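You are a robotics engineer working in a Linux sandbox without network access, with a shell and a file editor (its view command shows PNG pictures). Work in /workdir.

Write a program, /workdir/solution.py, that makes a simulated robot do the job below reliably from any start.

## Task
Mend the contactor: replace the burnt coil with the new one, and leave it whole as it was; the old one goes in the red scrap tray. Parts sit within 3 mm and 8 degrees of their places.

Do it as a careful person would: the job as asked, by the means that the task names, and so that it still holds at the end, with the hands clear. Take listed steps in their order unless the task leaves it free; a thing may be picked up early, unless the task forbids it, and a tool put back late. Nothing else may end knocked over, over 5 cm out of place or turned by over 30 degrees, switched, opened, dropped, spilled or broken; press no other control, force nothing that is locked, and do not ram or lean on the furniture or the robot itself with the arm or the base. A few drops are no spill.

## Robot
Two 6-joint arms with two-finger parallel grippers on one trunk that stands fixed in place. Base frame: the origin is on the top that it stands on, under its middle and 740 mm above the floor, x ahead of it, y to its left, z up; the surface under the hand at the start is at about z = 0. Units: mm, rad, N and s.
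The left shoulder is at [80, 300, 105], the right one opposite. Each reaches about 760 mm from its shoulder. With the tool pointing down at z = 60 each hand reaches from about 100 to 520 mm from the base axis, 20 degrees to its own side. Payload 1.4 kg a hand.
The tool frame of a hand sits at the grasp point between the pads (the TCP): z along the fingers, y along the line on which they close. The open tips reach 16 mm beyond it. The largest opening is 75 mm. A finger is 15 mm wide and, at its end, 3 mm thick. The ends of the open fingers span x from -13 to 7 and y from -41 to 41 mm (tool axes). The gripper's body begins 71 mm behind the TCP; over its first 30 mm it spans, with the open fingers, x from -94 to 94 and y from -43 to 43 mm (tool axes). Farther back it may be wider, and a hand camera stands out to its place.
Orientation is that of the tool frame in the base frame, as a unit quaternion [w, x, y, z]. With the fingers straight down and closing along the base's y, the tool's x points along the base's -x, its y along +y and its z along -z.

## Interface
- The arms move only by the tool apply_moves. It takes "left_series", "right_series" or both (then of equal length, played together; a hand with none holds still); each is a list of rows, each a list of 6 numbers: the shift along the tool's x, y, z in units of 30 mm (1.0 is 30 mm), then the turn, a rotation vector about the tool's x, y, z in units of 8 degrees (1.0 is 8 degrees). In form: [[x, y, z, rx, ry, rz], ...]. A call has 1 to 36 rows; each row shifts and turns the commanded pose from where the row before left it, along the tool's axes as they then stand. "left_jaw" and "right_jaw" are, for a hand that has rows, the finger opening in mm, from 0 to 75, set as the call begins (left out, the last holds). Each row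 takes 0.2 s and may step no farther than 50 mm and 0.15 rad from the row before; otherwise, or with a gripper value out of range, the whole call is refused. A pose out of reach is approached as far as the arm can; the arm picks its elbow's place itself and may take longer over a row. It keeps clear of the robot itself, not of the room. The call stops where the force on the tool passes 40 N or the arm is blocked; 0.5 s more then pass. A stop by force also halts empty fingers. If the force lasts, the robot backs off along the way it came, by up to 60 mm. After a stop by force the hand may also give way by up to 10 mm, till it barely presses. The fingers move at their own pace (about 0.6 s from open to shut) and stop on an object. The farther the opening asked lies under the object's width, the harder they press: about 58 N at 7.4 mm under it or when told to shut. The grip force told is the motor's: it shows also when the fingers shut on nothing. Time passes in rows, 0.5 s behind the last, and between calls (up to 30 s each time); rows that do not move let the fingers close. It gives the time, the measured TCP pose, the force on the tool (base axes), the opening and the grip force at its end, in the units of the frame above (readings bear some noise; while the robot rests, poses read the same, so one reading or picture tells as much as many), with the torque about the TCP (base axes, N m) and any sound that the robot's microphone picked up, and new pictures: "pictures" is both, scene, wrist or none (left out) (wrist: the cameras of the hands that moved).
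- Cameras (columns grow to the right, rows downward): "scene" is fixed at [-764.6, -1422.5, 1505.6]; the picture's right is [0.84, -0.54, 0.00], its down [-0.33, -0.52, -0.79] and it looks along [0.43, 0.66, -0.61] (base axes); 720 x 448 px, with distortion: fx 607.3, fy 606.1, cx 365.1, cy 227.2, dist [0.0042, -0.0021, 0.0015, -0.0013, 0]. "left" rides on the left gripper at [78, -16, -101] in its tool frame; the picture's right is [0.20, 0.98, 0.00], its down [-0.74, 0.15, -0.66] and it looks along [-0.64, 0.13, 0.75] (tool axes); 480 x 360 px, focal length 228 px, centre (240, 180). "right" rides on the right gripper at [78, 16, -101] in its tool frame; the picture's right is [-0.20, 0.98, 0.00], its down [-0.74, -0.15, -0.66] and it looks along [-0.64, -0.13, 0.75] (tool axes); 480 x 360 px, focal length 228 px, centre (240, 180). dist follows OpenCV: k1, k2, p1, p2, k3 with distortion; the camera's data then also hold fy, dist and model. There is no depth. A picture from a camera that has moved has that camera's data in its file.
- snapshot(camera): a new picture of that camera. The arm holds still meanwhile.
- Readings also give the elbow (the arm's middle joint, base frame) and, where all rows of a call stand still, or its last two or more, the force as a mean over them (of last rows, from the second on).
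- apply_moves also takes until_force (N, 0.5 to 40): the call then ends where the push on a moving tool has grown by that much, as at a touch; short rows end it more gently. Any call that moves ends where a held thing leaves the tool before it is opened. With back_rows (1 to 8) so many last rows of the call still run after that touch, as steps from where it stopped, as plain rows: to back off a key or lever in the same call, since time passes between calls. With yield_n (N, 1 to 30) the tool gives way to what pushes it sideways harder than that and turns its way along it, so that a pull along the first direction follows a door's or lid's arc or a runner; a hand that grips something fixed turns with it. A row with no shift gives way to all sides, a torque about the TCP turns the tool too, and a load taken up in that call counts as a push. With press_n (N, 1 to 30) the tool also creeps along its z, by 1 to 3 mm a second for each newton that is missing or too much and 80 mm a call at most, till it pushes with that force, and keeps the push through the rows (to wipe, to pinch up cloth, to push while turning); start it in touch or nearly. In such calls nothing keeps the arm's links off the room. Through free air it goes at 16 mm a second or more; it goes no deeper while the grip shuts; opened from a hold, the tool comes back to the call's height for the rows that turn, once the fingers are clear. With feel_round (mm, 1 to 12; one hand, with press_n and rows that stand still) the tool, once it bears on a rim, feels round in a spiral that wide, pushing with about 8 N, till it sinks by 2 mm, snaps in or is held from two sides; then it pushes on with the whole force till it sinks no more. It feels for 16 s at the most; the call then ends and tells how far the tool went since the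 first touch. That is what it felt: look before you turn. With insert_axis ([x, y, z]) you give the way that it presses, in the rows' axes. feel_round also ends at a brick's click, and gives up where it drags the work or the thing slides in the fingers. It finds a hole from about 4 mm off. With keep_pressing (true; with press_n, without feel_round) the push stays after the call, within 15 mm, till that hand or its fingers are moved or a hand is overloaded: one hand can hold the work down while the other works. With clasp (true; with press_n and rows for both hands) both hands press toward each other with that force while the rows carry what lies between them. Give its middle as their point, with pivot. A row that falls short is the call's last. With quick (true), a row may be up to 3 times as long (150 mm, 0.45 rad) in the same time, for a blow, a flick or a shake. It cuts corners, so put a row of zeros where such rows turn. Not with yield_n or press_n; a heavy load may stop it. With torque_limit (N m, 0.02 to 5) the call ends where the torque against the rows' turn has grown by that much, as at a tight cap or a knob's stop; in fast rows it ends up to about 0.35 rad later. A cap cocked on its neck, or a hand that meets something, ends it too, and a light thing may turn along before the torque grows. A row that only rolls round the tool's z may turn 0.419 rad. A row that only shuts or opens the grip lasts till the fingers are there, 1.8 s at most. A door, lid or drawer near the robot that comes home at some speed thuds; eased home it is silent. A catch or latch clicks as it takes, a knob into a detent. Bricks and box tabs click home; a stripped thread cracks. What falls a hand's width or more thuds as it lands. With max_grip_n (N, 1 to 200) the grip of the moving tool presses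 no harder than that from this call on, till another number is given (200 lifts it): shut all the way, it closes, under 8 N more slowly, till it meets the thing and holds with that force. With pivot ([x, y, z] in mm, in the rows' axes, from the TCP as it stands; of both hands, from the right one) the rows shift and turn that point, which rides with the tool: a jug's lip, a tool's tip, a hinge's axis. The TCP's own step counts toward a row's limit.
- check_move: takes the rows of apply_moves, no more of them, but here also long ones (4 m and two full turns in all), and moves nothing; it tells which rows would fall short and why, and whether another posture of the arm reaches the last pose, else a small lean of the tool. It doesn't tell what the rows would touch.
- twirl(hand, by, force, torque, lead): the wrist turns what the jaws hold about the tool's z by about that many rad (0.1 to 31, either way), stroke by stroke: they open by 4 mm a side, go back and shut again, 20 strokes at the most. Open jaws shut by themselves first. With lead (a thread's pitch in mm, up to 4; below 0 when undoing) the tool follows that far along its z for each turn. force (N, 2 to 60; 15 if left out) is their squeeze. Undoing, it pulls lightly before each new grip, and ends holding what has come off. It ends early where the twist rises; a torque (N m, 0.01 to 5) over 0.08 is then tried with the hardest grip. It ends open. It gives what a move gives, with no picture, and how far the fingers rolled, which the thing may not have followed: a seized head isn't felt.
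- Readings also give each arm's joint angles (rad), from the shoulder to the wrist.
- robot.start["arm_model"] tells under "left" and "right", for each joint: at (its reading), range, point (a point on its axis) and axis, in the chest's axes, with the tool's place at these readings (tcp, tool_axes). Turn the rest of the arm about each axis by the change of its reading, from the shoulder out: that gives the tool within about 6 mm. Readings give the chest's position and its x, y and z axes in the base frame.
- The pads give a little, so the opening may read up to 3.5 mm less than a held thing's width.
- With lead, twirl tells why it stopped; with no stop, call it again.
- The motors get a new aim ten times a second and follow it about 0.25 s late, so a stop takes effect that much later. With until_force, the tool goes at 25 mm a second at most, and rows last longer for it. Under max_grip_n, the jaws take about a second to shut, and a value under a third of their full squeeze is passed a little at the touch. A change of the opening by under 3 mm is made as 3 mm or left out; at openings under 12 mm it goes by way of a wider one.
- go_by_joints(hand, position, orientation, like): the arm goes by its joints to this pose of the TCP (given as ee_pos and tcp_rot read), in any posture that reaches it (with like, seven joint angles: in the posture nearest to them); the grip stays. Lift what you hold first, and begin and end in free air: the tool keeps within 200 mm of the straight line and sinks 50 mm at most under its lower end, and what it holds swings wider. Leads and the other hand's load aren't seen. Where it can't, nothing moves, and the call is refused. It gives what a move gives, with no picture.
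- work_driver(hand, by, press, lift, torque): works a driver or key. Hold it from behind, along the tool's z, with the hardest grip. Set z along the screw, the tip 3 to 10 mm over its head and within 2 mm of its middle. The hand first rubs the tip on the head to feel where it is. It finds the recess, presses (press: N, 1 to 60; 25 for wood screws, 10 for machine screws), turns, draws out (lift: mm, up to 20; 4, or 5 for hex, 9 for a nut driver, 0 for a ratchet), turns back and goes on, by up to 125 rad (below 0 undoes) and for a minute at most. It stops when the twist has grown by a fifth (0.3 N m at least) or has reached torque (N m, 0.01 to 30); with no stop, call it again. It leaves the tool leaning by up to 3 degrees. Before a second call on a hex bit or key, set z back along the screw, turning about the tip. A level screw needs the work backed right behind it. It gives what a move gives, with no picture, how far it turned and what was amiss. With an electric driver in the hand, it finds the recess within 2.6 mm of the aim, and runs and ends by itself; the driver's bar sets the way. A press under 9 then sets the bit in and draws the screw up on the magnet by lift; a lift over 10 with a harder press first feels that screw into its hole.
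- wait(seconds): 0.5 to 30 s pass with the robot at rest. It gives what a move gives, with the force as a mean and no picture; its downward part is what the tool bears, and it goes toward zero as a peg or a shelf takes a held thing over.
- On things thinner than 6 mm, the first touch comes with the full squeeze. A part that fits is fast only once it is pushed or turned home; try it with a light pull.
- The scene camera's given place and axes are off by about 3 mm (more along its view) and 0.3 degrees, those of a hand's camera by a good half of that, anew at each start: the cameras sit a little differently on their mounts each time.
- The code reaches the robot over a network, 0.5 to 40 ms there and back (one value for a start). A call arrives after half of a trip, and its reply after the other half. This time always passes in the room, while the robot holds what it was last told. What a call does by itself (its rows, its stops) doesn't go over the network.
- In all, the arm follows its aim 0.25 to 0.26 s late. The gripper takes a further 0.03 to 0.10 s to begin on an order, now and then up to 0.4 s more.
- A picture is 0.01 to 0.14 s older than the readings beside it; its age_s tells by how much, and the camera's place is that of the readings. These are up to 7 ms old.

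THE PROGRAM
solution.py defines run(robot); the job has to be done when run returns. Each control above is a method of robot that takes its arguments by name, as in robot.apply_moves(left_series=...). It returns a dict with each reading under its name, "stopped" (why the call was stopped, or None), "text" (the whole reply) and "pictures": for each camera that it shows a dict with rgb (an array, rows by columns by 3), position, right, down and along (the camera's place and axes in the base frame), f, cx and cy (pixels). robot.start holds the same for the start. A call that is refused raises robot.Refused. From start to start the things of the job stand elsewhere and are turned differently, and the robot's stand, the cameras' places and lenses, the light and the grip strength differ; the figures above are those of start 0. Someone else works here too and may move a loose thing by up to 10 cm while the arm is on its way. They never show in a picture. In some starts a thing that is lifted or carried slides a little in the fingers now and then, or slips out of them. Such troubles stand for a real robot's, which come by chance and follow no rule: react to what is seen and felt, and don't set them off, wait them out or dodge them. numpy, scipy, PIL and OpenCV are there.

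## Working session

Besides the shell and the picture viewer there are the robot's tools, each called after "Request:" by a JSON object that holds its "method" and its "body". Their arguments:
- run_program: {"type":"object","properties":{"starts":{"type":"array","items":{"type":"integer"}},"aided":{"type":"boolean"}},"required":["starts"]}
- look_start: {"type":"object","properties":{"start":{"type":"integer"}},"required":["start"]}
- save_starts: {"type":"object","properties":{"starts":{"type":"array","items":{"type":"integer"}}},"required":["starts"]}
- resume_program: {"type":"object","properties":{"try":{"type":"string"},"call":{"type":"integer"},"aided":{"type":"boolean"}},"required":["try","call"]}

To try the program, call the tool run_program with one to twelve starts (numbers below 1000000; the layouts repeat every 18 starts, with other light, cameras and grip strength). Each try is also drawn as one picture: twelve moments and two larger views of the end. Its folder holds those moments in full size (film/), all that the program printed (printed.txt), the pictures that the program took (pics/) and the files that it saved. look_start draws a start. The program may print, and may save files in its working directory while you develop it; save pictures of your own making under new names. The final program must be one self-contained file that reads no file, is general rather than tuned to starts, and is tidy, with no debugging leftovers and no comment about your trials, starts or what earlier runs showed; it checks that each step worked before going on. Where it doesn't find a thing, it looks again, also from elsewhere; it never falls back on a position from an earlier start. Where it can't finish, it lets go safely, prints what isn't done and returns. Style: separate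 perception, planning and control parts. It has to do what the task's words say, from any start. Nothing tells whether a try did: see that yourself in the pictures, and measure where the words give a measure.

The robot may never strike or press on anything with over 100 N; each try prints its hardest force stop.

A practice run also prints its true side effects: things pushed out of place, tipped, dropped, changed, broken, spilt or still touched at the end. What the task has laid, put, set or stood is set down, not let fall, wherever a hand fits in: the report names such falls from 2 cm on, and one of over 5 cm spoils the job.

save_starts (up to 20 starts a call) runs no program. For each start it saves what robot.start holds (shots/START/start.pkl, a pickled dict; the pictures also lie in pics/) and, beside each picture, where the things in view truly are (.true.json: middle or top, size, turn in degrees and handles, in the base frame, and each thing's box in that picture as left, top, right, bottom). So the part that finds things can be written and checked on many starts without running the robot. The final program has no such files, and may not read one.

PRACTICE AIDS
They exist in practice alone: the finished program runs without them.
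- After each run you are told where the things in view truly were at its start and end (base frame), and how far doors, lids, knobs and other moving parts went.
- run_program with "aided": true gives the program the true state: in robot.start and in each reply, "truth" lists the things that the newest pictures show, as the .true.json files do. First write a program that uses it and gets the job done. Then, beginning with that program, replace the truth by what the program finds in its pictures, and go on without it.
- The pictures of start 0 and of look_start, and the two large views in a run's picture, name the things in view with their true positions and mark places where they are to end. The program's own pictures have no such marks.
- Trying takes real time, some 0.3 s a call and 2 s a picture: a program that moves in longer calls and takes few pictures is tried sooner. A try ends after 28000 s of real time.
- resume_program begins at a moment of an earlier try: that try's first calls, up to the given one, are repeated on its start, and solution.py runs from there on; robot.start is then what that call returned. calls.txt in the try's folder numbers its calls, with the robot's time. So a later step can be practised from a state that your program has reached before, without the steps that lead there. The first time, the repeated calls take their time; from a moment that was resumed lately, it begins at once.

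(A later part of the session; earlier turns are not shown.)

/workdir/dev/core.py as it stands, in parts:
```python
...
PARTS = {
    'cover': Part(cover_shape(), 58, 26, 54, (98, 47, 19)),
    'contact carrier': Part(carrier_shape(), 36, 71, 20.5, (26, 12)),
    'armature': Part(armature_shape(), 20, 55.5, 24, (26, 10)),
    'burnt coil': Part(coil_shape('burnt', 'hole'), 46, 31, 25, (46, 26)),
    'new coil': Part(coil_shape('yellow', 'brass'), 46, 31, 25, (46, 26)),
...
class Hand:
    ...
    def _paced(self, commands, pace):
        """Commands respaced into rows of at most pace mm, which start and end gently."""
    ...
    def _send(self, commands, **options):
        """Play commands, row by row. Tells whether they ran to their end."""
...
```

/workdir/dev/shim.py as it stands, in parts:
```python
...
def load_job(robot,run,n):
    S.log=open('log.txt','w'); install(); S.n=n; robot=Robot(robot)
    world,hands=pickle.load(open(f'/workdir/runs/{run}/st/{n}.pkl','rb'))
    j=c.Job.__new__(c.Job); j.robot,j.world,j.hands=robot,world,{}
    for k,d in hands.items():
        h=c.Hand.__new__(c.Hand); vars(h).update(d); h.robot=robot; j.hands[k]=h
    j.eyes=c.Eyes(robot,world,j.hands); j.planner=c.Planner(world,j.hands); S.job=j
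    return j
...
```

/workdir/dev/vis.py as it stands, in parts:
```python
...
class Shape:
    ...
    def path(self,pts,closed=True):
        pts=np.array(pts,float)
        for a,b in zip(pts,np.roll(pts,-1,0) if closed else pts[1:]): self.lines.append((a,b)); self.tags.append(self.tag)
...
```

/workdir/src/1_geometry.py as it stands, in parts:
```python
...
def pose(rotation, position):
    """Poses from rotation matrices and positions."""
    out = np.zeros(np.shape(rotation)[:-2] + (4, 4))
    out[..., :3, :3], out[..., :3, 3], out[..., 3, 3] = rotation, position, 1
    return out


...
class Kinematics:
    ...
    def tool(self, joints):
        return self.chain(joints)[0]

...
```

```bash
cd /workdir && for s in 2 4 12; do echo "=== $s"; tail -n 70 runs/014_start$s/log.txt | grep "^\[" | tail -n 34 | cut -c1-220; done
```

```text
=== 2
[ 85 t 168.2]          move right 4r d=[-0. -0. -0.] {'right_jaw': 36.0} -> [364.3  88.   55. ] F[0.9 1.9 0.4] w45.1 g47.9   
[ 85 t 168.2]        > draw_up 46 True right
[ 85 t 168.2]          > go 3 8
[ 86 t 169.9]            move right 6r d=[ -8.41  -0.61 -17.34]  -> [364.3  87.   71.9] F[-0.7 -1.  -1.8] w45.1 g48.3   
[ 86 t 169.9]          > go 3 8
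[ 87 t 171.8]            move right 7r d=[-10.5   -1.   -21.71]  -> [361.   84.9  98.2] F[-1.3 -3.  -2.5] w45.1 g48.7   
[ 87 t 171.8]      > put_down scrap tray right
[ 87 t 171.8]        > travel right
[ 88 t 175.6]          move right 16r d=[  64.63 -249.9    10.38]  -> [ 374.8 -181.9   76.4] F[ 0.6  0.3 -1. ] w45.1 g48.3   
[ 89 t 175.6]        snapshot right
[ 89 t 175.6]        view right anchored=True q=0.58 n=249 innov [-0.16  0.9   0.05] [ 0.9   2.99 -4.65] True C=[355.78 112.1    0.  ] yaw 1.7 tilt 0.0
[ 89 t 175.6]        held burnt coil q 0.44 n 200 change [ 0.25 -0.27  0.03] [ 0.59 -2.25  1.15] rel [  18.69 -277.91   59.29] [-0.2   0.51 29.75] ERR [14.88 12.97 -1.63] yaw 2.5
[ 90 t 175.6]        snapshot right
[ 90 t 175.6]        view right anchored=True q=0.61 n=250 innov [0.11 0.03 0.14] [ 1.19  2.6  -1.12] True C=[355.94 112.25   0.  ] yaw 1.8 tilt 0.0
[ 90 t 175.6]        locate scrap tray r25 merit 4.6 score 0.48 q 0.79 n 183 [ 384.55 -157.95   -4.15] yaw 1.7 tilt 0.3 ERR [14.52 12.16 -4.15] yaw 1.7
[ 90 t 175.6]        > travel right
[ 90 t 175.6]        > go 4
[ 91 t 177.8]          move right 4r d=[-10.62   4.16   0.26]  -> [ 377.  -175.1   79.3] F[-2.3 -1.4 -2.7] w45.1 g47.6   
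[ 91 t 177.8]        > feel_down
[ 92 t 181.8]          move right 17r d=[34.84  3.96 55.79] {'until_force': 6} -> [ 375.  -175.6   19.3] F[0.8 0.3 0.2] w45.1 g48.8   
[ 92 t 181.8]        > bear_down
[ 93 t 183.1]          move right 4r d=[1.75 0.17 3.59]  -> [ 376.8 -174.9   18.4] F[-0.3 -0.2  1.2] w45.1 g48.7   
[ 94 t 184.4]          move right 4r d=[1.75 0.17 3.59]  -> [ 377.9 -174.3   18.3] F[-0.2 -0.3  2.7] w45.1 g47.8   
[ 94 t 184.4]        > release
[ 95 t 186.1]          move right 6r d=[-10.02  -1.58  -8.91]  -> [ 378.3 -174.5   18.4] F[-0.3 -0.2 -0.6] w45.1 g48.4   
[ 96 t 187.7]          move right 4r d=[-0.  0. -0.] {'right_jaw': 67.0} -> [ 378.4 -174.5   18.4] F[1.  0.6 0.9] w67.2 g0.1   
[ 96 t 187.7]        > go 6
[ 97 t 189.8]          move right 8r d=[-32.49  -3.48 -58.66]  -> [ 381.2 -174.2   82.5] F[ 1.   0.4 -0.9] w67.2 g0.1   
[ 98 t 189.8]        snapshot right
[ 98 t 189.8]        view right anchored=True q=0.59 n=264 innov [ 0.14 -0.1   0.31] [ 0.63  3.49 -1.07] True C=[356.05 112.37   0.  ] yaw 1.8 tilt 0.0
[ 98 t 189.8]        locate burnt coil r25 merit 2.3 score -0.30 q 0.48 n 235 [ 386.58 -159.14    2.02] yaw 30.7 tilt 1.0 ERR [14.31 11.84 -0.91] yaw 1.7
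[ 98 t 189.8]        locate burnt coil r160 merit 2.3 score -0.30 q 0.48 n 235 [ 386.58 -159.14    2.02] yaw 30.7 tilt 1.0 ERR [14.31 11.84 -0.91] yaw 1.7
[ 98 t 189.8]        TROUBLE Trouble('the burnt coil does not show where it was set down')
[ 98 t 189.8]  Traceback (most recent call last):
=== 4
[102 t 195.3]        > bear_down
[103 t 196.6]          move right 4r d=[0.82 0.06 3.91]  -> [ 266.5 -372.1   26.5] F[-0.2  0.3  3.2] w45.2 g52.6   
[104 t 198.0]          move right 4r d=[0.82 0.06 3.91]  -> [ 266.8 -371.7   26.2] F[-1.2  0.5  8.5] w45.2 g53.2   
[104 t 198.0]        > release
[105 t 199.5]          move right 5r d=[ -4.85  -0.69 -10.36]  -> [ 266.5 -372.7   26.8] F[0.1 1.2 1. ] w45.2 g53.0   
[106 t 201.1]          move right 4r d=[0. 0. 0.] {'right_jaw': 67.0} -> [ 266.5 -372.8   26.8] F[-0.3 -0.1 -0.8] w67.0 g0.0   
[106 t 201.1]        > go 6
[107 t 203.2]          move right 8r d=[-16.06  -2.14 -65.39]  -> [ 267.8 -374.9   91. ] F[ 0.1 -0.3 -0.5] w67.0 g0.1   
[108 t 203.2]        snapshot right
[108 t 203.2]        view right anchored=False q=0.00 n=0 innov [0. 0. 0.] [0. 0. 0.] None C=[251.87 -96.92   0.  ] yaw 0.9 tilt 0.0
[108 t 203.2]        locate burnt coil r25 merit 4.4 score 1.35 q 0.59 n 202 [ 270.59 -370.64    2.99] yaw -29.0 tilt 0.0 ERR [2.59 1.36 0.06] yaw 1.0
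[108 t 203.2]    > bring new coil contactor
[108 t 203.2]      > take new coil contactor
[108 t 203.2]        > approach new coil contactor
[108 t 203.2]          plan new coil->contactor cost 3.2 right w46 grip-tilt 5 final=True target [251.87 -96.92  31.  ] yaw 0.9 tilt 0.0
[108 t 203.2]          plan new coil->contactor cost 3.2 right w46 grip-tilt 10 final=True target [251.87 -96.92  31.  ] yaw 0.9 tilt 0.0
[108 t 203.2]          > park
[108 t 203.2]            > travel left
[109 t 203.2]          > travel right
[110 t 209.2]            move right 22r d=[-158.81  475.15   47.65]  -> [273.5  66.8  66.8] F[-1.8 -2.5 -0.9] w67.0 g0.0   
[110 t 209.2]          > look_at new coil right
[111 t 209.2]            snapshot right
[111 t 209.2]            view right anchored=True q=0.55 n=158 innov [ 0.56 -0.1   0.29] [0.72 1.42 1.37] True C=[251.93 -96.74   0.  ] yaw 0.9 tilt 0.0
[111 t 209.2]            locate new coil r25 merit 4.6 score 1.29 q 0.62 n 204 [269.92  74.52   3.14] yaw 63.0 tilt 0.3 ERR [-2.01  3.48  3.21] yaw 1.0
[111 t 209.2]        > go 3
[112 t 211.2]          move right 4r d=[-8.7   1.99  1.45]  -> [274.   72.9  66.7] F[-2.5 -2.4 -0.6] w67.0 g0.0   
[112 t 211.2]        > feel_down
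[113 t 214.4]          move right 13r d=[ 9.83 -1.54 43.44] {'until_force': 6} -> [273.7  70.6  26.1] F[-0.3 -0.5  0.8] w67.0 g0.0   
[113 t 214.4]        > look_at new coil right
[114 t 214.4]          snapshot right
[114 t 214.4]          view right anchored=True q=0.49 n=124 innov [1.76 0.4  0.13] [-5.96 -0.95  5.76] True C=[253.19 -97.27   0.  ] yaw 1.1 tilt 0.0
[114 t 214.4]          locate new coil r25 merit 5.0 score 1.61 q 0.63 n 244 [275.76  74.63  -2.41] yaw 62.9 tilt 0.4 ERR [ 3.83  3.57 -2.34] yaw 0.9
[114 t 214.4]        TROUBLE Trouble('the new coil has moved')
[114 t 214.4]  Traceback (most recent call last):
=== 12
[ 78 t 144.1]            move right 4r d=[ 0.63 -1.24 -0.5 ]  -> [ 199.1 -101.9  103.3] F[ 0.9 -0.5 -0.3] w67.5 g0.1   
[ 78 t 144.1]        > feel_down
[ 79 t 147.4]          move right 14r d=[ 4.43  0.07 51.61] {'until_force': 6} -> [ 199.5 -101.2   56. ] F[-0.4 -0.3  0.4] w67.5 g0.0   
[ 79 t 147.4]        > look_at burnt coil right
[ 80 t 147.4]          snapshot right
[ 80 t 147.4]          view right anchored=True q=0.70 n=554 innov [ 0.21 -0.05  0.2 ] [-0.25  0.63 -0.85] True C=[200.59 -97.66   0.  ] yaw 0.5 tilt 0.0
[ 80 t 147.4]        > go 1.6
[ 80 t 147.4]        > grasp burnt coil 46
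[ 81 t 149.1]          move right 4r d=[ 0. -0.  0.] {'right_jaw': 36.0} -> [ 198.9 -101.3   55.2] F[-0.4  0.1  0.2] w45.0 g54.6   
[ 81 t 149.1]        > draw_up 46 True right
[ 81 t 149.1]          > go 3 8
[ 82 t 151.3]            move right 8r d=[ -4.72   3.84 -31.66]  -> [ 198.6 -101.1   77.4] F[-0.6  0.1 -1.6] w45.0 g54.8   
[ 82 t 151.3]          > go 3 8
[ 83 t 153.2]            move right 7r d=[ -2.19  -0.22 -23.94]  -> [ 198.7 -101.8  101.5] F[ 0.   0.  -1.6] w45.3 g56.5   
[ 83 t 153.2]      > put_down scrap tray right
[ 83 t 153.2]        > travel right
[ 84 t 156.9]          move right 16r d=[-123.03 -255.     23.58]  -> [ 214.2 -366.5   87.2] F[ 0.7  0.9 -0.1] w45.3 g56.5   
[ 85 t 156.9]        snapshot right
[ 85 t 156.9]        view right anchored=False q=0.00 n=0 innov [0. 0. 0.] [0. 0. 0.] None C=[200.59 -97.66   0.  ] yaw 0.5 tilt 0.0
[ 85 t 156.9]        held burnt coil q 0.19 n 210 change [1.96 1.25 0.05] [-2.15  1.77 -2.12] rel [  10.9 -268.2   60.9] [  1.37   2.74 -59.56] ERR [-0.66  4.62 14.95] yaw 0.9
[ 86 t 156.9]        snapshot right
[ 86 t 156.9]        view right anchored=False q=0.00 n=0 innov [0. 0. 0.] [0. 0. 0.] None C=[200.59 -97.66   0.  ] yaw 0.5 tilt 0.0
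[ 86 t 156.9]        locate scrap tray r25 merit 4.1 score 0.87 q 0.59 n 288 [ 223.86 -370.27   -4.18] yaw 0.8 tilt 2.5 ERR [ 4.64 -0.66 -4.2 ] yaw 0.8
[ 86 t 156.9]        > travel right
[ 87 t 158.9]          move right 4r d=[-9.41  5.26 -1.42]  -> [ 221.6 -369.1   84.9] F[-2.   0.5 -2. ] w45.3 g56.4   
[ 87 t 158.9]        > go 4
[ 87 t 158.9]        > feel_down
[ 88 t 161.9]          move right 16r d=[ 4.95 -0.59 63.55] {'until_force': 6} -> [ 222.1 -368.9   45.1] F[0.5 0.3 1.1] w45.3 g55.6  STOP stopped in row 12 (right hand): the force on the tool changed by as much as was as
[ 89 t 163.4]          move right 8r d=[ 0.44 -0.31 21.1 ] {'until_force': 9} -> [ 222.  -369.1   45.1] F[ 0.5 -0.1  1.6] w45.3 g56.9  STOP stopped in row 5 (right hand): the force on the tool changed by as much as was a
[ 89 t 163.4]        > bear_down
[ 90 t 164.7]          move right 4r d=[ 0.07 -0.    4.  ]  -> [ 222.2 -369.1   44.9] F[-0.3 -0.1  2.2] w45.3 g56.7   
[ 91 t 166.0]          move right 4r d=[ 0.07 -0.    4.  ]  -> [ 222.2 -369.2   44.8] F[ 0.2 -0.4  7.6] w45.3 g56.1   
[ 91 t 166.0]        TROUBLE Trouble('the burnt coil did not come to rest on the scrap tray')
[ 91 t 166.0]  Traceback (most recent call last):
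```

```bash
cd /workdir && cat dev/ov.py; cat dev/show.py; python dev/ov.py 014_start12 085_held 086_loc 080_view; dev/lg 014_start12 78 86
```

```text
import sys,glob,cv2,numpy as np
# usage: ov.py run pattern [pattern...] [-cN] [-kSCALE]
run=sys.argv[1]; cols=2; k=1; pats=[]
for a in sys.argv[2:]:
    if a.startswith('-c'): cols=int(a[2:])
    elif a.startswith('-k'): k=float(a[2:])
    else: pats.append(a)
d=glob.glob(f'/workdir/runs/{run}*')[0] if not run.startswith('/') else run
fs=[f for p in pats for f in sorted(glob.glob(f'{d}/ov/{p}*'))]
ims=[]
for f in fs:
    im=cv2.imread(f); im=cv2.resize(im,(int(960*k),int(720*k)),interpolation=cv2.INTER_AREA)
    cv2.putText(im,f.split('/')[-1][:-4],(5,18),0,.55,(255,255,255),2); ims.append(im)
while len(ims)%cols: ims.append(ims[0]*0)
cv2.imwrite('/tmp/v.png',np.vstack([np.hstack(ims[i:i+cols]) for i in range(0,len(ims),cols)]))
print(len(fs))
import cv2,numpy as np
import core as c
def draw(view,items,k=2,g=.85):
    im=cv2.resize(view.image[:,:,::-1].clip(0,255),None,fx=k,fy=k,interpolation=cv2.INTER_CUBIC).clip(0,255); im=(255*(im/255.)**g).astype(np.uint8)
    for shape,T,others in items:
        P,nor,w,m=c.edge_points(view,shape,T,others)
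        if not len(P): continue
        u=view.project(P)[0]; off,st=c.edge_evidence(view,u,nor,m,1.5); q=(st*np.exp(-.5*(off/.7)**2)).max(1)
        for p,a,b in zip(u,q,w): cv2.circle(im,tuple(((p+.5)*k*8-4).astype(int)),8,(255,255,0) if b<1 else (0,255,0) if a>.4 else (255,0,255),-1,cv2.LINE_AA,3)
    return im
def sheet(ims,cols,out='/tmp/v.png'):
    ims=list(ims)
    while len(ims)%cols: ims.append(ims[0]*0)
    cv2.imwrite(out,np.vstack([np.hstack(ims[i:i+cols]) for i in range(0,len(ims),cols)]))
3
[ 78] move right 4r d=[ 0.63 -1.24 -0.5 ] -> [ 199.1 -101.9 103.3] F[ 0.9 -0.5 -0.3] w67.5 g0.1 
[ 78] > feel_down
[ 79] move right 14r d=[ 4.43 0.07 51.61] uf6 -> [ 199.5 -101.2 56. ] F[-0.4 -0.3 0.4] w67.5 g0.0 
[ 80] view right a=True q=0.70 n=554 innov [ 0.21 -0.05 0.2 ] [-0.25 0.63 -0.85] True
[ 80] > grasp burnt coil 46
[ 81] move right 4r d=[ 0. -0. 0.] {'right_jaw': 36.0} -> [ 198.9 -101.3 55.2] F[-0.4 0.1 0.2] w45.0 g54.6 
[ 81] > draw_up 46 True right
[ 82] move right 8r d=[ -4.72 3.84 -31.66] -> [ 198.6 -101.1 77.4] F[-0.6 0.1 -1.6] w45.0 g54.8 
[ 83] move right 7r d=[ -2.19 -0.22 -23.94] -> [ 198.7 -101.8 101.5] F[ 0. 0. -1.6] w45.3 g56.5 
[ 83] > put_down scrap tray right
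[ 84] move right 16r d=[-123.03 -255. 23.58] -> [ 214.2 -366.5 87.2] F[ 0.7 0.9 -0.1] w45.3 g56.5 
[ 85] view right a=False q=0.00 n=0 innov [0. 0. 0.] [0. 0. 0.] None
[ 85] held burnt coil q 0.19 n 210 change [1.96 1.25 0.05] [-2.15 1.77 -2.12] rel [ 10.9 -268.2 60.9] [ 1.37 2.74 -59.56] ERR [-0.66 4.62 14.95] yaw 0.9
[ 86] view right a=False q=0.00 n=0 innov [0. 0. 0.] [0. 0. 0.] None
[ 86] locate scrap tray r25 merit 4.1 score 0.87 q 0.59 n 288 [ 223.86 -370.27 -4.18] yaw 0.8 tilt 2.5 ERR [ 4.64 -0.66 -4.2 ] yaw 0.8
```

View /tmp/v.png

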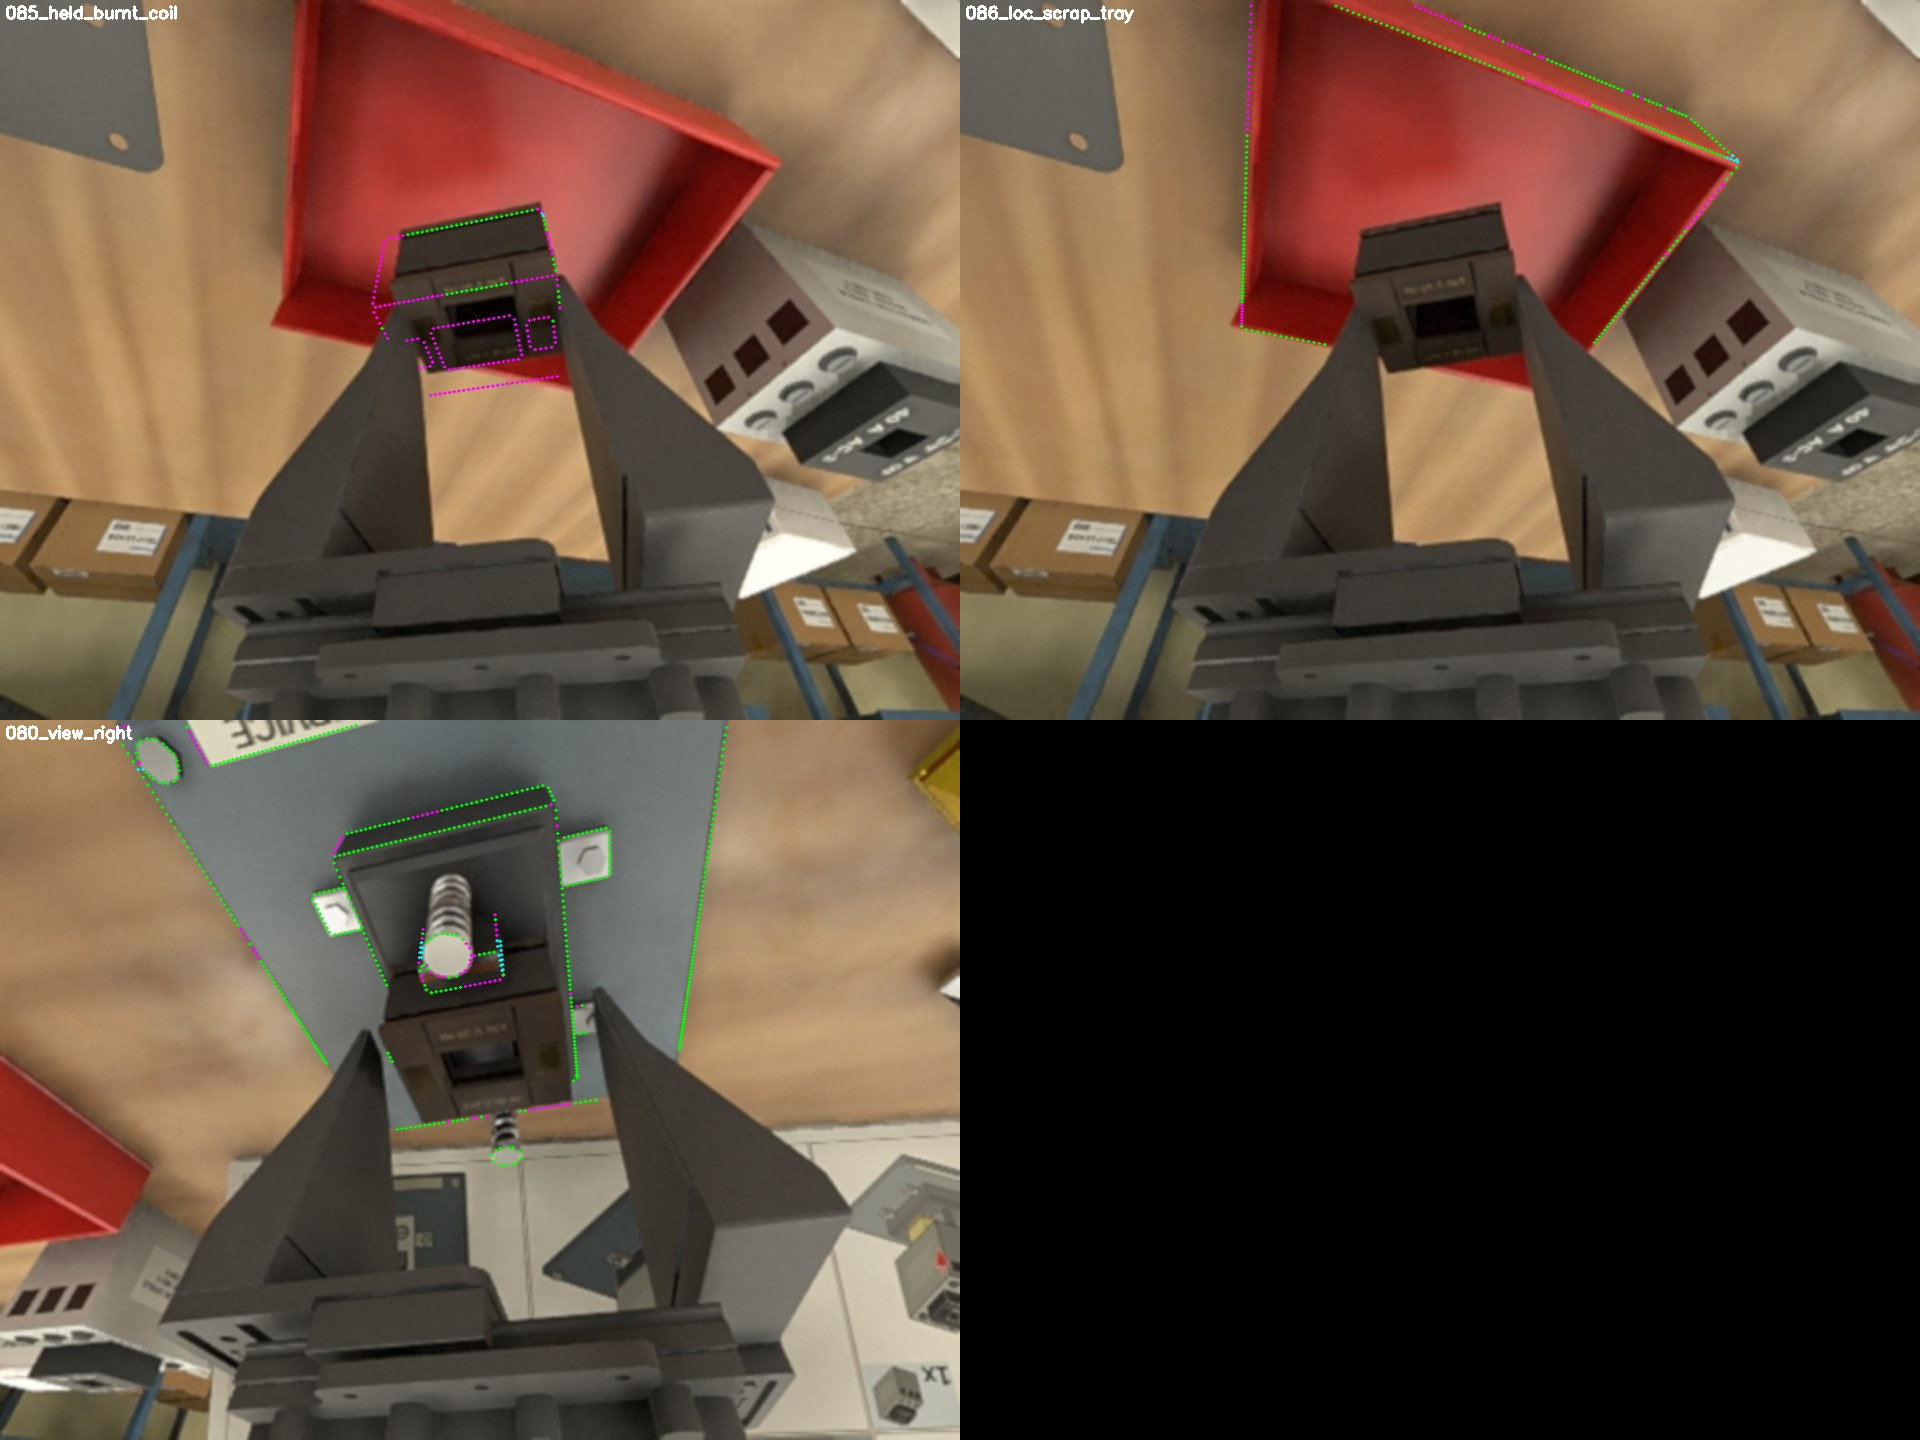

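```bash
cd /workdir && for s in 0 1 5 6; do echo "=== $s"; grep "^\[" runs/014_start$s/log.txt | tail -n 9 | cut -c1-240; ls runs/014_start$s; done; cat runs/014_start6/printed.txt | tail -5; ls runs/014_start6/film
```

```text
=== 0
[ 45 t  94.7]          > go 3 8
[ 46 t  96.3]            move left 5r d=[ -2.94   1.6  -13.97]  -> [300.9  55.7 102.2] F[ 0.   0.3 -1.4] w35.0 g55.3   
[ 46 t  96.3]          > go 3 8
[ 47 t  98.0]            move left 6r d=[ -1.87  -0.95 -14.04]  -> [299.8  54.8 117.2] F[-1.   0.2 -2.2] w35.0 g54.7   
[ 47 t  98.0]      > put_down bench left
[ 47 t  98.0]        > travel left
[ 48 t 101.5]          move left 17r d=[  51.18 -182.31   59.95]  -> [183.4 -94.4  70.2] F[-0.4 -2.4  0.6] w25.8 g0.0 HEARD thud STOP stopped in row 15 (left hand): the held thing left the tool; the commanded pose is now the measured one 
[ 48 t 101.5]          TROUBLE Slipped('the contact carrier slipped out of the fingers')
[ 48 t 101.5]  Traceback (most recent call last):
calls.txt
film
film.png
log.txt
moves.pkl
ov
pics
printed.txt
solution.py
st
vw
=== 1
[197 t 345.0]            move left 6r d=[-19.44  -0.49 -35.74]  -> [ 142.3 -161.6   83.8] F[ 0.5  0.7 -3.4] w57.6 g56.6   
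[198 t 346.5]            move left 5r d=[-5.15 -2.15 -0.19]  -> [ 142.4 -165.4   88.5] F[ 1.6 -1.6 -2.4] w57.6 g57.1   
[199 t 348.1]            move left 5r d=[2.01 0.81 1.  ]  -> [ 142.2 -165.8   88.4] F[ 0.4 -0.5 -2.9] w57.6 g57.0   
[200 t 349.6]            move left 5r d=[ 0.46 -0.53 -0.2 ]  -> [ 141.9 -165.7   88.1] F[ 0.4 -1.1 -2.2] w57.6 g56.8   
[200 t 349.6]      > fit_in left
[200 t 349.6]        > travel left
[201 t 352.0]          move left 19r d=[-52.36 273.43 -64.45]  -> [ 147.8 -159.1  204.8] F[-0.3 -0.4 -0.1] w48.0 g0.0  STOP stopped in row 7 (left hand): the held thing left the tool; the commanded pose is now the measured one 
[201 t 352.0]          TROUBLE Slipped('the cover slipped out of the fingers')
[201 t 352.0]  Traceback (most recent call last):
calls.txt
film
film.png
log.txt
moves.pkl
ov
pics
printed.txt
solution.py
st
vw
=== 5
[ 42 t  93.5]          > go 3 8
[ 43 t  95.2]            move right 6r d=[ -5.82   4.83 -21.51]  -> [ 301.6 -152.5  102.7] F[ 0.2 -0.1 -2.2] w35.1 g49.8   
[ 43 t  95.2]          > go 3 8
[ 44 t  96.9]            move right 6r d=[ -4.49  -2.67 -12.74]  -> [ 302.7 -152.3  116. ] F[-0.7  0.  -1.2] w35.1 g50.3   
[ 44 t  96.9]      > put_down bench right
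[ 44 t  96.9]        > travel right
[ 45 t 100.0]          move right 13r d=[  -8.93 -148.98   78.13]  -> [ 331.1 -297.6   51.1] F[0.2 0.5 0.5] w25.6 g0.2  STOP stopped in row 13 (right hand): the held thing left the tool; the commanded pose is now the measured one 
[ 45 t 100.0]          TROUBLE Slipped('the contact carrier slipped out of the fingers')
[ 45 t 100.0]  Traceback (most recent call last):
calls.txt
film
film.png
log.txt
moves.pkl
ov
pics
printed.txt
solution.py
st
vw
=== 6
[ 25 t  60.7]          > go 3 8
[ 26 t  62.4]            move left 6r d=[ -3.98  -2.12 -16.27]  -> [304.7  62.2 152.8] F[-2.   2.4 -4.5] w57.7 g52.7   
[ 26 t  62.4]          > go 3 8
[ 27 t  64.1]            move left 6r d=[-10.27   2.6  -19.48]  -> [305.1  62.4 174.2] F[-1.6  2.5 -4.4] w57.7 g53.5   
[ 27 t  64.1]      > put_down bench left
[ 27 t  64.1]        > travel left
[ 28 t  68.0]          move left 19r d=[ -6.72 294.46 102.83]  -> [358.5 352.4 100. ] F[1.8 0.6 0.6] w48.0 g0.1 HEARD thud STOP stopped in row 17 (left hand): the held thing left the tool; the commanded pose is now the measured one 
[ 28 t  68.0]          TROUBLE Slipped('the cover slipped out of the fingers')
[ 28 t  68.0]  Traceback (most recent call last):
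calls.txt
film
film.png
log.txt
moves.pkl
ov
pics
printed.txt
solution.py
st
vw
core.Slipped: the cover slipped out of the fingers
calls 28 time 68 cpu 24
00_0s.png
01_6s.png
02_9s.png
03_31s.png
04_37s.png
05_42s.png
06_42s.png
07_47s.png
08_53s.png
09_59s.png
10_68s.png
11_68s.png
```

```bash
cd /workdir && cat > /tmp/exp_look.py <<'EOF'
import sys; sys.path.insert(0,'/workdir/dev')
import shim, core as c, numpy as np
def run(robot):
    r=robot.wait(seconds=2)
    for cam in ('scene','left'):
        r=robot.snapshot(camera=cam)
        for t in r['truth']:
            if 'cover' in t['name']: print(cam,t)
EOF
cp solution.py dev/solution_shim.py; cp /tmp/exp_look.py solution.py; tail -3 runs/014_start6/calls.txt | cut -c1-200; cat dev/solution_shim.py
```

```text
26 62.4 s apply_moves
27 64.1 s apply_moves
28 68.0 s apply_moves
import sys; sys.path.insert(0,'/workdir/dev')
from shim import run
```

Request:
{"method": "resume_program", "body": {"try": "014_start6", "call": 28, "aided": true}}

```text
start 6: the program ran to its end; ended at 70 s after 3 calls; force stops 0; side effects: none; picture: runs/015_start6/film.png
truly, at the start (base frame, mm): new coil middle [230.0, 217.0, 15.0], turned -135.0 degrees; contact carrier middle [300.0, 50.0, 91.0], turned -90.0 degrees; contactor cover middle [300.0, 50.0, 70.0], turned -90.0 degrees; red scrap tray top [320.0, -220.0, 3.0], turned -90.0 degrees; red scrap tray middle [320.0, -220.0, 20.0], turned -90.0 degrees; parts box middle [620.0, -420.0, 25.0], turned -96.0 degrees; contactor leaflet middle [543.0, 8.0, 133.0], turned -84.0 degrees
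truly, at the end (base frame, mm): new coil middle [230.0, 217.0, 15.0], turned -135.0 degrees; steel armature middle [300.0, 50.0, 67.0], turned -90.0 degrees; contact carrier middle [300.0, 50.0, 91.0], turned -90.0 degrees; contactor cover middle [479.0, 383.0, 50.0], turned 51.0 degrees; burnt coil middle [300.0, 51.0, 46.0], turned -90.0 degrees; red scrap tray top [320.0, -220.0, 3.0], turned -90.0 degrees; red scrap tray middle [320.0, -220.0, 20.0], turned -90.0 degrees; contactor leaflet middle [543.0, 8.0, 133.0], turned -84.0 degrees; parts box middle [620.0, -420.0, 25.0], turned -96.0 degrees
scene {'name': 'contactor cover', 'centre': [479.0, 383.0, 50.0], 'size': [58.0, 100.0, 88.0], 'yaw': 51.0, 'tilt': 90, 'foot_top_z': [0.0, 100.0]}
left {'name': 'contactor cover', 'centre': [479.0, 383.0, 50.0], 'size': [58.0, 100.0, 88.0], 'yaw': 51.0, 'tilt': 90, 'foot_top_z': [0.0, 100.0]}
```

```bash
cd /workdir && cp dev/solution_shim.py solution.py; ls runs/015_start6/pics; python - <<'EOF'
import cv2,glob,numpy as np
fs=sorted(glob.glob('/workdir/runs/015_start6/pics/*.png'))[-2:]
ims=[cv2.imread(f) for f in fs]
ims=[cv2.resize(i,None,fx=720/i.shape[0],fy=720/i.shape[0],interpolation=cv2.INTER_CUBIC) for i in ims]
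cv2.imwrite('/tmp/v.png',np.hstack(ims))
EOF
```

```text
039_scene.json
039_scene.png
040_left.json
040_left.png
```

View /tmp/v.png

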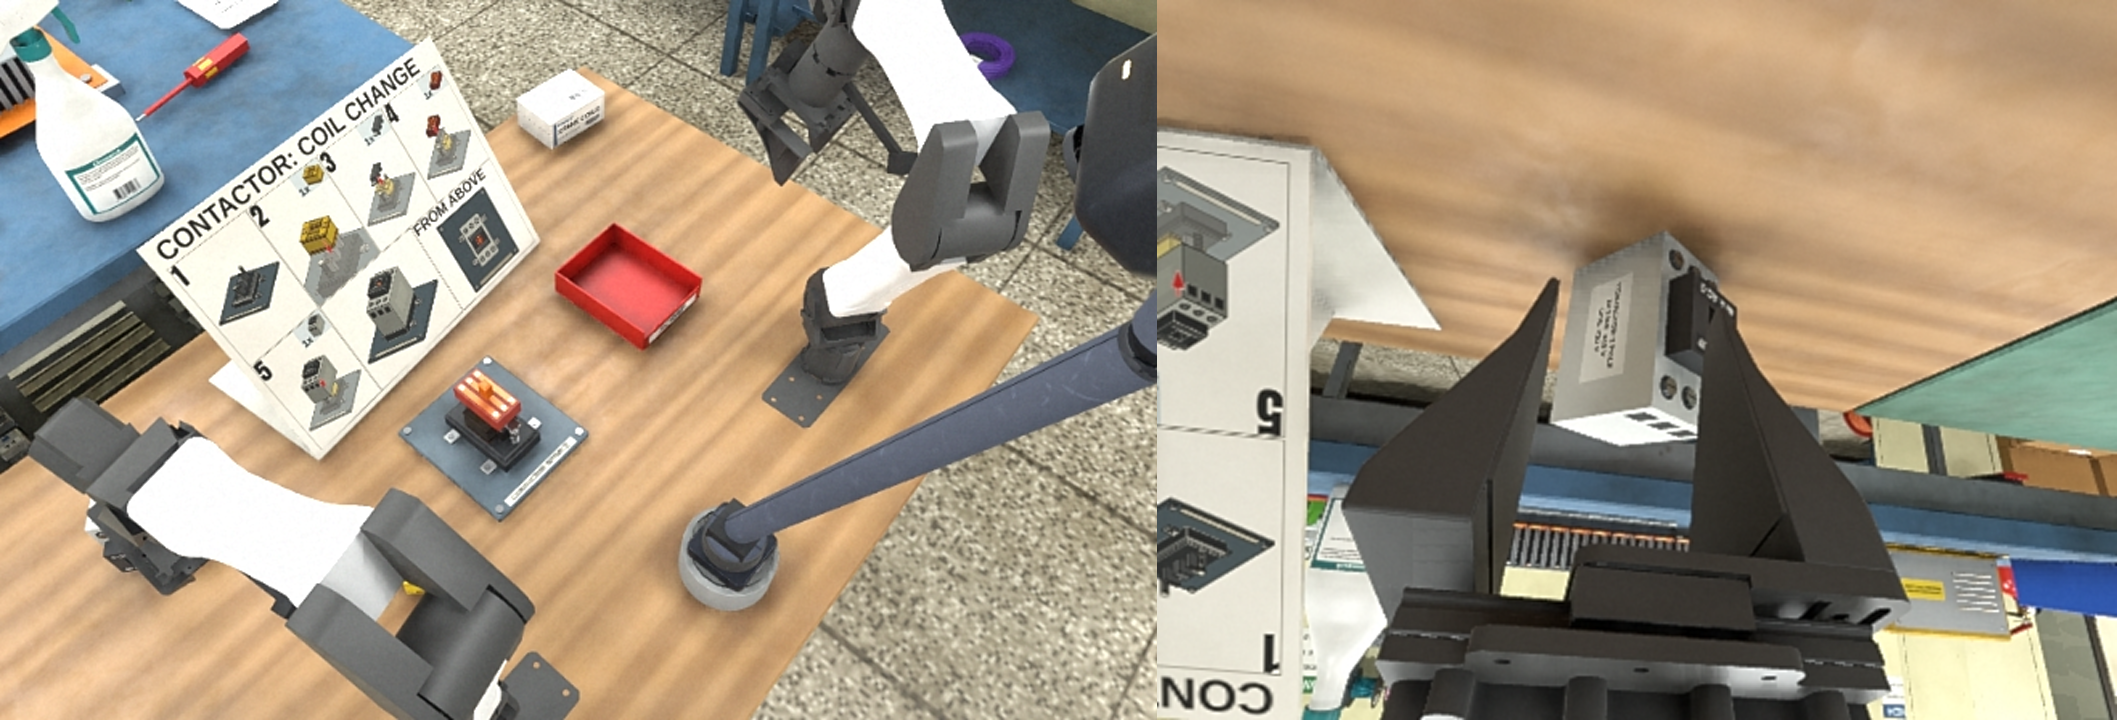

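```bash
cd /workdir && cat > dev/exp_slip.py <<'EOF'
import sys,pickle; sys.path.insert(0,'/workdir/dev')
import shim, core as c, numpy as np
def go(robot,run,n,under,**opt):
    job=shim.load_job(robot,run,n)
    mv=[m for m in pickle.load(open(f'/workdir/runs/{run}/moves.pkl','rb')) if m['n']==n+1][0]
    h=job.hands[mv['side']]; name=h.load
    h._send([h.command]*3,**{h.side+'_jaw':float(c.PARTS[name].width-under)},**opt); print('grip',h.opening,h.squeeze)
    try: print(h._send(mv['cmds']))
    except c.Trouble as e: print(e)
    print(h.pose[:3,3],h.opening,h.squeeze)
    robot.wait(seconds=2)
    for cam in ('scene',h.side):
        for t in robot.snapshot(camera=cam)['truth']:
            if name in t['name']: print(cam,t)
EOF
cat > solution.py <<'EOF'
import sys; sys.path.insert(0,'/workdir/dev')
import exp_slip
def run(robot): exp_slip.go(robot,'014_start6',27,3.5)
EOF
```

```text
(no output)
```

Request:
{"method": "resume_program", "body": {"try": "014_start6", "call": 27, "aided": true}}

```text
start 6: the program ran to its end; ended at 72 s after 5 calls; force stops 0; side effects: none; picture: runs/016_start6/film.png
truly, at the start (base frame, mm): new coil middle [230.0, 217.0, 15.0], turned -135.0 degrees; contact carrier middle [300.0, 50.0, 91.0], turned -90.0 degrees; contactor cover middle [300.0, 50.0, 70.0], turned -90.0 degrees; red scrap tray top [320.0, -220.0, 3.0], turned -90.0 degrees; red scrap tray middle [320.0, -220.0, 20.0], turned -90.0 degrees; parts box middle [620.0, -420.0, 25.0], turned -96.0 degrees; contactor leaflet middle [543.0, 8.0, 133.0], turned -84.0 degrees
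truly, at the end (base frame, mm): new coil middle [230.0, 217.0, 15.0], turned -135.0 degrees; steel armature middle [300.0, 50.0, 67.0], turned -90.0 degrees; contact carrier middle [300.0, 50.0, 91.0], turned -90.0 degrees; contactor cover middle [460.0, 442.0, 29.0], turned -132.0 degrees; burnt coil middle [300.0, 51.0, 46.0], turned -90.0 degrees; red scrap tray top [320.0, -220.0, 3.0], turned -90.0 degrees; red scrap tray middle [320.0, -220.0, 20.0], turned -90.0 degrees; contactor leaflet middle [543.0, 8.0, 133.0], turned -84.0 degrees; parts box middle [620.0, -420.0, 25.0], turned -96.0 degrees
grip 57.8 28.3
False
[373.43 354.08 106.71] 55.6 0.4
scene {'name': 'contactor cover', 'centre': [460.0, 442.0, 29.0], 'size': [58.0, 100.0, 88.0], 'yaw': -132.0, 'tilt': 90, 'foot_top_z': [0.0, 58.0]}
left {'name': 'contactor cover', 'centre': [460.0, 442.0, 29.0], 'size': [58.0, 100.0, 88.0], 'yaw': -132.0, 'tilt': 90, 'foot_top_z': [0.0, 58.0]}
```

```bash
cd /workdir && cat > dev/exp_slip.py <<'EOF'
import sys,pickle; sys.path.insert(0,'/workdir/dev')
import shim, core as c, numpy as np
def go(robot,run,n,under,pace,**opt):
    job=shim.load_job(robot,run,n)
    mv=[m for m in pickle.load(open(f'/workdir/runs/{run}/moves.pkl','rb')) if m['n']==n+1][0]
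    h=job.hands[mv['side']]; name=h.load
    if under: h._send([h.command]*3,**{h.side+'_jaw':float(c.PARTS[name].width-under)},**opt); print('grip',h.opening,h.squeeze)
    print(h.arm.tool(mv['cmds'])[::2,:3,3].round().tolist(), h.pose.round(2).tolist())
    try: print(h._send(h._paced(mv['cmds'],pace)))
    except c.Trouble as e: print(e)
    print(h.pose[:3,3],h.opening,h.squeeze)
    robot.wait(seconds=2)
    for cam in ('scene',h.side):
        for t in robot.snapshot(camera=cam)['truth']:
            if name in t['name']: print(cam,t)
EOF
cat > solution.py <<'EOF'
import sys; sys.path.insert(0,'/workdir/dev')
import exp_slip
def run(robot): exp_slip.go(robot,'014_start6',27,0,12)
EOF
```

```text
(no output)
```

Request:
{"method": "resume_program", "body": {"try": "014_start6", "call": 27, "aided": true}}

```text
start 6: the program ran to its end; ended at 75 s after 5 calls; force stops 0; side effects: ct cover is still touched; picture: runs/017_start6/film.png
truly, at the start (base frame, mm): new coil middle [230.0, 217.0, 15.0], turned -135.0 degrees; contact carrier middle [300.0, 50.0, 91.0], turned -90.0 degrees; contactor cover middle [300.0, 50.0, 70.0], turned -90.0 degrees; red scrap tray top [320.0, -220.0, 3.0], turned -90.0 degrees; red scrap tray middle [320.0, -220.0, 20.0], turned -90.0 degrees; parts box middle [620.0, -420.0, 25.0], turned -96.0 degrees; contactor leaflet middle [543.0, 8.0, 133.0], turned -84.0 degrees
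truly, at the end (base frame, mm): new coil middle [230.0, 217.0, 15.0], turned -135.0 degrees; steel armature middle [300.0, 50.0, 67.0], turned -90.0 degrees; contact carrier middle [300.0, 50.0, 91.0], turned -90.0 degrees; contactor cover middle [351.0, 354.0, 77.0], turned -90.0 degrees; burnt coil middle [300.0, 51.0, 46.0], turned -90.0 degrees; red scrap tray top [320.0, -220.0, 3.0], turned -90.0 degrees; red scrap tray middle [320.0, -220.0, 20.0], turned -90.0 degrees; contactor leaflet middle [543.0, 8.0, 133.0], turned -84.0 degrees; parts box middle [620.0, -420.0, 25.0], turned -96.0 degrees
[[308.0, 60.0, 187.0], [322.0, 90.0, 201.0], [344.0, 140.0, 201.0], [358.0, 193.0, 201.0], [365.0, 247.0, 201.0], [363.0, 301.0, 200.0], [354.0, 351.0, 196.0], [360.0, 353.0, 142.0], [357.0, 352.0, 96.0]] [[-0.91, 0.0, 0.42, 313.12], [0.0, 1.0, 0.01, 48.56], [-0.42, 0.01, -0.91, 176.05], [0.0, 0.0, 0.0, 1.0]]
True
[365.23 350.62  85.57] 57.7 52.9
scene {'name': 'contactor cover', 'centre': [351.0, 354.0, 77.0], 'size': [58.0, 100.0, 88.0], 'yaw': -90.0, 'tilt': 2, 'foot_top_z': [31.0, 123.0]}
left {'name': 'contactor cover', 'centre': [351.0, 354.0, 77.0], 'size': [58.0, 100.0, 88.0], 'yaw': -90.0, 'tilt': 2, 'foot_top_z': [31.0, 123.0]}
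```

```bash
cd /workdir && cp dev/solution_shim.py solution.py; grep "^\[" runs/014_start7/log.txt | tail -n 32 | cut -c1-330; echo; dev/lg 014_start12 66 76 330; python dev/ov.py 014_start4 111_view 114_view; cp /tmp/v.png /tmp/a.png;  python dev/ov.py 014_start2 089_held 098_loc; python -c "
import cv2,numpy as np
a=cv2.imread('/tmp/a.png');b=cv2.imread('/tmp/v.png');cv2.imwrite('/tmp/v.png',np.vstack([a,b[:720]]))"
```

```text
[ 91 t 190.8]    > bring burnt coil scrap tray
[ 91 t 190.8]      > take burnt coil scrap tray
[ 91 t 190.8]        > approach burnt coil scrap tray
[ 91 t 190.8]          plan burnt coil->scrap tray cost 4.2 right w46 grip-tilt 15 final=True target [ 221.98 -321.63    1.06] yaw 0.5 tilt 0.4
[ 91 t 190.8]          plan burnt coil->scrap tray cost 4.6 right w46 grip-tilt 10 final=True target [ 221.98 -321.63    1.06] yaw 0.5 tilt 0.4
[ 91 t 190.8]          > park
[ 91 t 190.8]            > travel left
[ 92 t 195.1]              move left 14r d=[ 154.13  156.17 -177.69]  -> [210.8 406.  190.2] F[ 1.6 -0.8 -1.6] w40.6 g0.0   
[ 93 t 195.1]          check right hand would fall short: row 23, 24, 25, 26, 27, 28, 29 (row 23: the arm would meet the robot's body; short by 23.0 mm and 0.017 rad; no clear posture reaches the last pose from here; it does with the tool turned by [-0.192, 0.175, -0.052] rad about the base axes)
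[ 93 t 195.1]          > park
[ 93 t 195.1]            > travel left
[ 94 t 195.1]          check right hand would fall short: row 23, 24, 25, 26, 27, 28, 29 (row 23: the arm would meet the robot's body; short by 9.0 mm and 0.0 rad; no clear posture reaches the last pose from here; it does with the tool turned by [-0.192, 0.175, -0.035] rad about the base axes)
[ 94 t 195.1]          > park
[ 94 t 195.1]            > travel left
[ 95 t 195.1]          check right hand would fall short: row 23, 24, 25, 26, 27, 28, 29 (row 23: the arm would meet the robot's body; short by 34.0 mm and 0.035 rad; no clear posture reaches the last pose from here; it does with the tool turned by [-0.017, 0.262, 0.0] rad about the base axes)
[ 95 t 195.1]          > park
[ 95 t 195.1]            > travel left
[ 96 t 195.1]          check right hand would fall short: row 25, 26, 27 (row 25: the arm would meet the robot's body; short by 18.0 mm and 0.0 rad; another posture of the arm reaches the last pose)
[ 96 t 195.1]          > park
[ 96 t 195.1]            > travel left
[ 97 t 195.1]          check right hand would fall short: row 23, 24, 25, 26, 27, 28, 29 (row 23: the arm would meet the robot's body; short by 42.0 mm and 0.052 rad; no clear posture reaches the last pose from here; it does with the tool turned by [-0.349, 0.367, -0.157] rad about the base axes)
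[ 97 t 195.1]          > park
[ 97 t 195.1]            > travel left
[ 98 t 195.1]          check right hand would fall short: row 26 (row 26: the arm would meet the robot's body; short by 8.0 mm and 0.0 rad; another posture of the arm reaches the last pose)
[ 98 t 195.1]          > park
[ 98 t 195.1]            > travel left
[ 99 t 195.1]          check right hand would fall short: row 23, 24, 25, 26, 27, 28, 29 (row 23: the arm would meet the robot's body; short by 48.0 mm and 0.07 rad; no clear posture reaches the last pose from here; it does with the tool turned by [-0.332, 0.367, -0.175] rad about the base axes)
[ 99 t 195.1]          > park
[ 99 t 195.1]            > travel left
[100 t 195.1]          check right hand would fall short: row 26 (row 26: the arm would meet the robot's body; short by 8.0 mm and 0.0 rad; another posture of the arm reaches the last pose)
[100 t 195.1]          TROUBLE Trouble('no hand can take the burnt coil to the scrap tray')
[100 t 195.1]  Traceback (most recent call last):

[ 66] move right 4r d=[-0.92 -0.93 -3.7 ] -> [264.5 105.6 24.2] F[ 0.2 -1.3 0.6] w19.5 g54.5 
[ 67] move right 4r d=[-0. 0. 0.] {'right_jaw': 41.0} -> [264.4 105.7 24.2] F[-0.5 -0.8 -0.8] w40.5 g0.1 
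[ 68] move right 7r d=[-14.88 1.66 -47.34] -> [266. 106.8 68.9] F[-1.4 -3. -1.2] w40.5 g0.0 
[ 69] view right a=False q=0.00 n=0 innov [0. 0. 0.] [0. 0. 0.] None
[ 69] locate armature r25 merit 5.4 score 2.29 q 0.64 n 120 [261. 110.29 -0.31] yaw 61.3 tilt 0.1 ERR [-1.03 4.28 -0.81] yaw 1.3
[ 69] > bring burnt coil scrap tray
[ 69] > take burnt coil scrap tray
[ 69] > approach burnt coil scrap tray
[ 69] plan burnt coil->scrap tray cost 4.1 right w46 grip-tilt 15 final=True target [ 218.7 -368.36 2.72] yaw -29.1 tilt 0.2
[ 69] plan burnt coil->scrap tray cost 4.4 right w46 grip-tilt 20 final=True target [ 218.7 -368.36 2.72] yaw -29.1 tilt 0.2
[ 70] check right hand would fall short: row 24, 25, 26, 27, 28 (row 24: the arm would meet the robot's body; short by 9.0 mm and 0.0 rad; another posture of the arm reaches the last pose)
[ 71] check right hand would fall short: row 23, 24, 25, 26, 27, 28, 29 (row 23: the arm would meet the robot's body; short by 11.0 mm and 0.017 rad; no clear posture reaches the last pose from here; it does with the tool turned by [-0.227, 0.122, -0.087] rad about the base axes)
[ 72] check right hand would fall short: row 26 (row 26: the arm would meet the robot's body; short by 7.0 mm and 0.0 rad; another posture of the arm reaches the last pose)
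[ 73] check right hand would fall short: row 23, 24, 25, 26, 27, 28, 29 (row 23: the arm would meet the robot's body; short by 24.0 mm and 0.052 rad; no clear posture reaches the last pose from here; it does with the tool turned by [-0.209, 0.105, -0.105] rad about the base axes)
[ 75] move right 4r d=[ 0. -0. 0.] {'right_jaw': 68.0} -> [265.7 107.8 71.3] F[-0.1 -0.8 -1.6] w67.5 g0.1 
[ 76] move right 15r d=[ 158.49 -136.46 -62.6 ] -> [199.8 -98.6 103.5] F[0.3 1.6 0. ] w67.5 g0.1 
2
2
```

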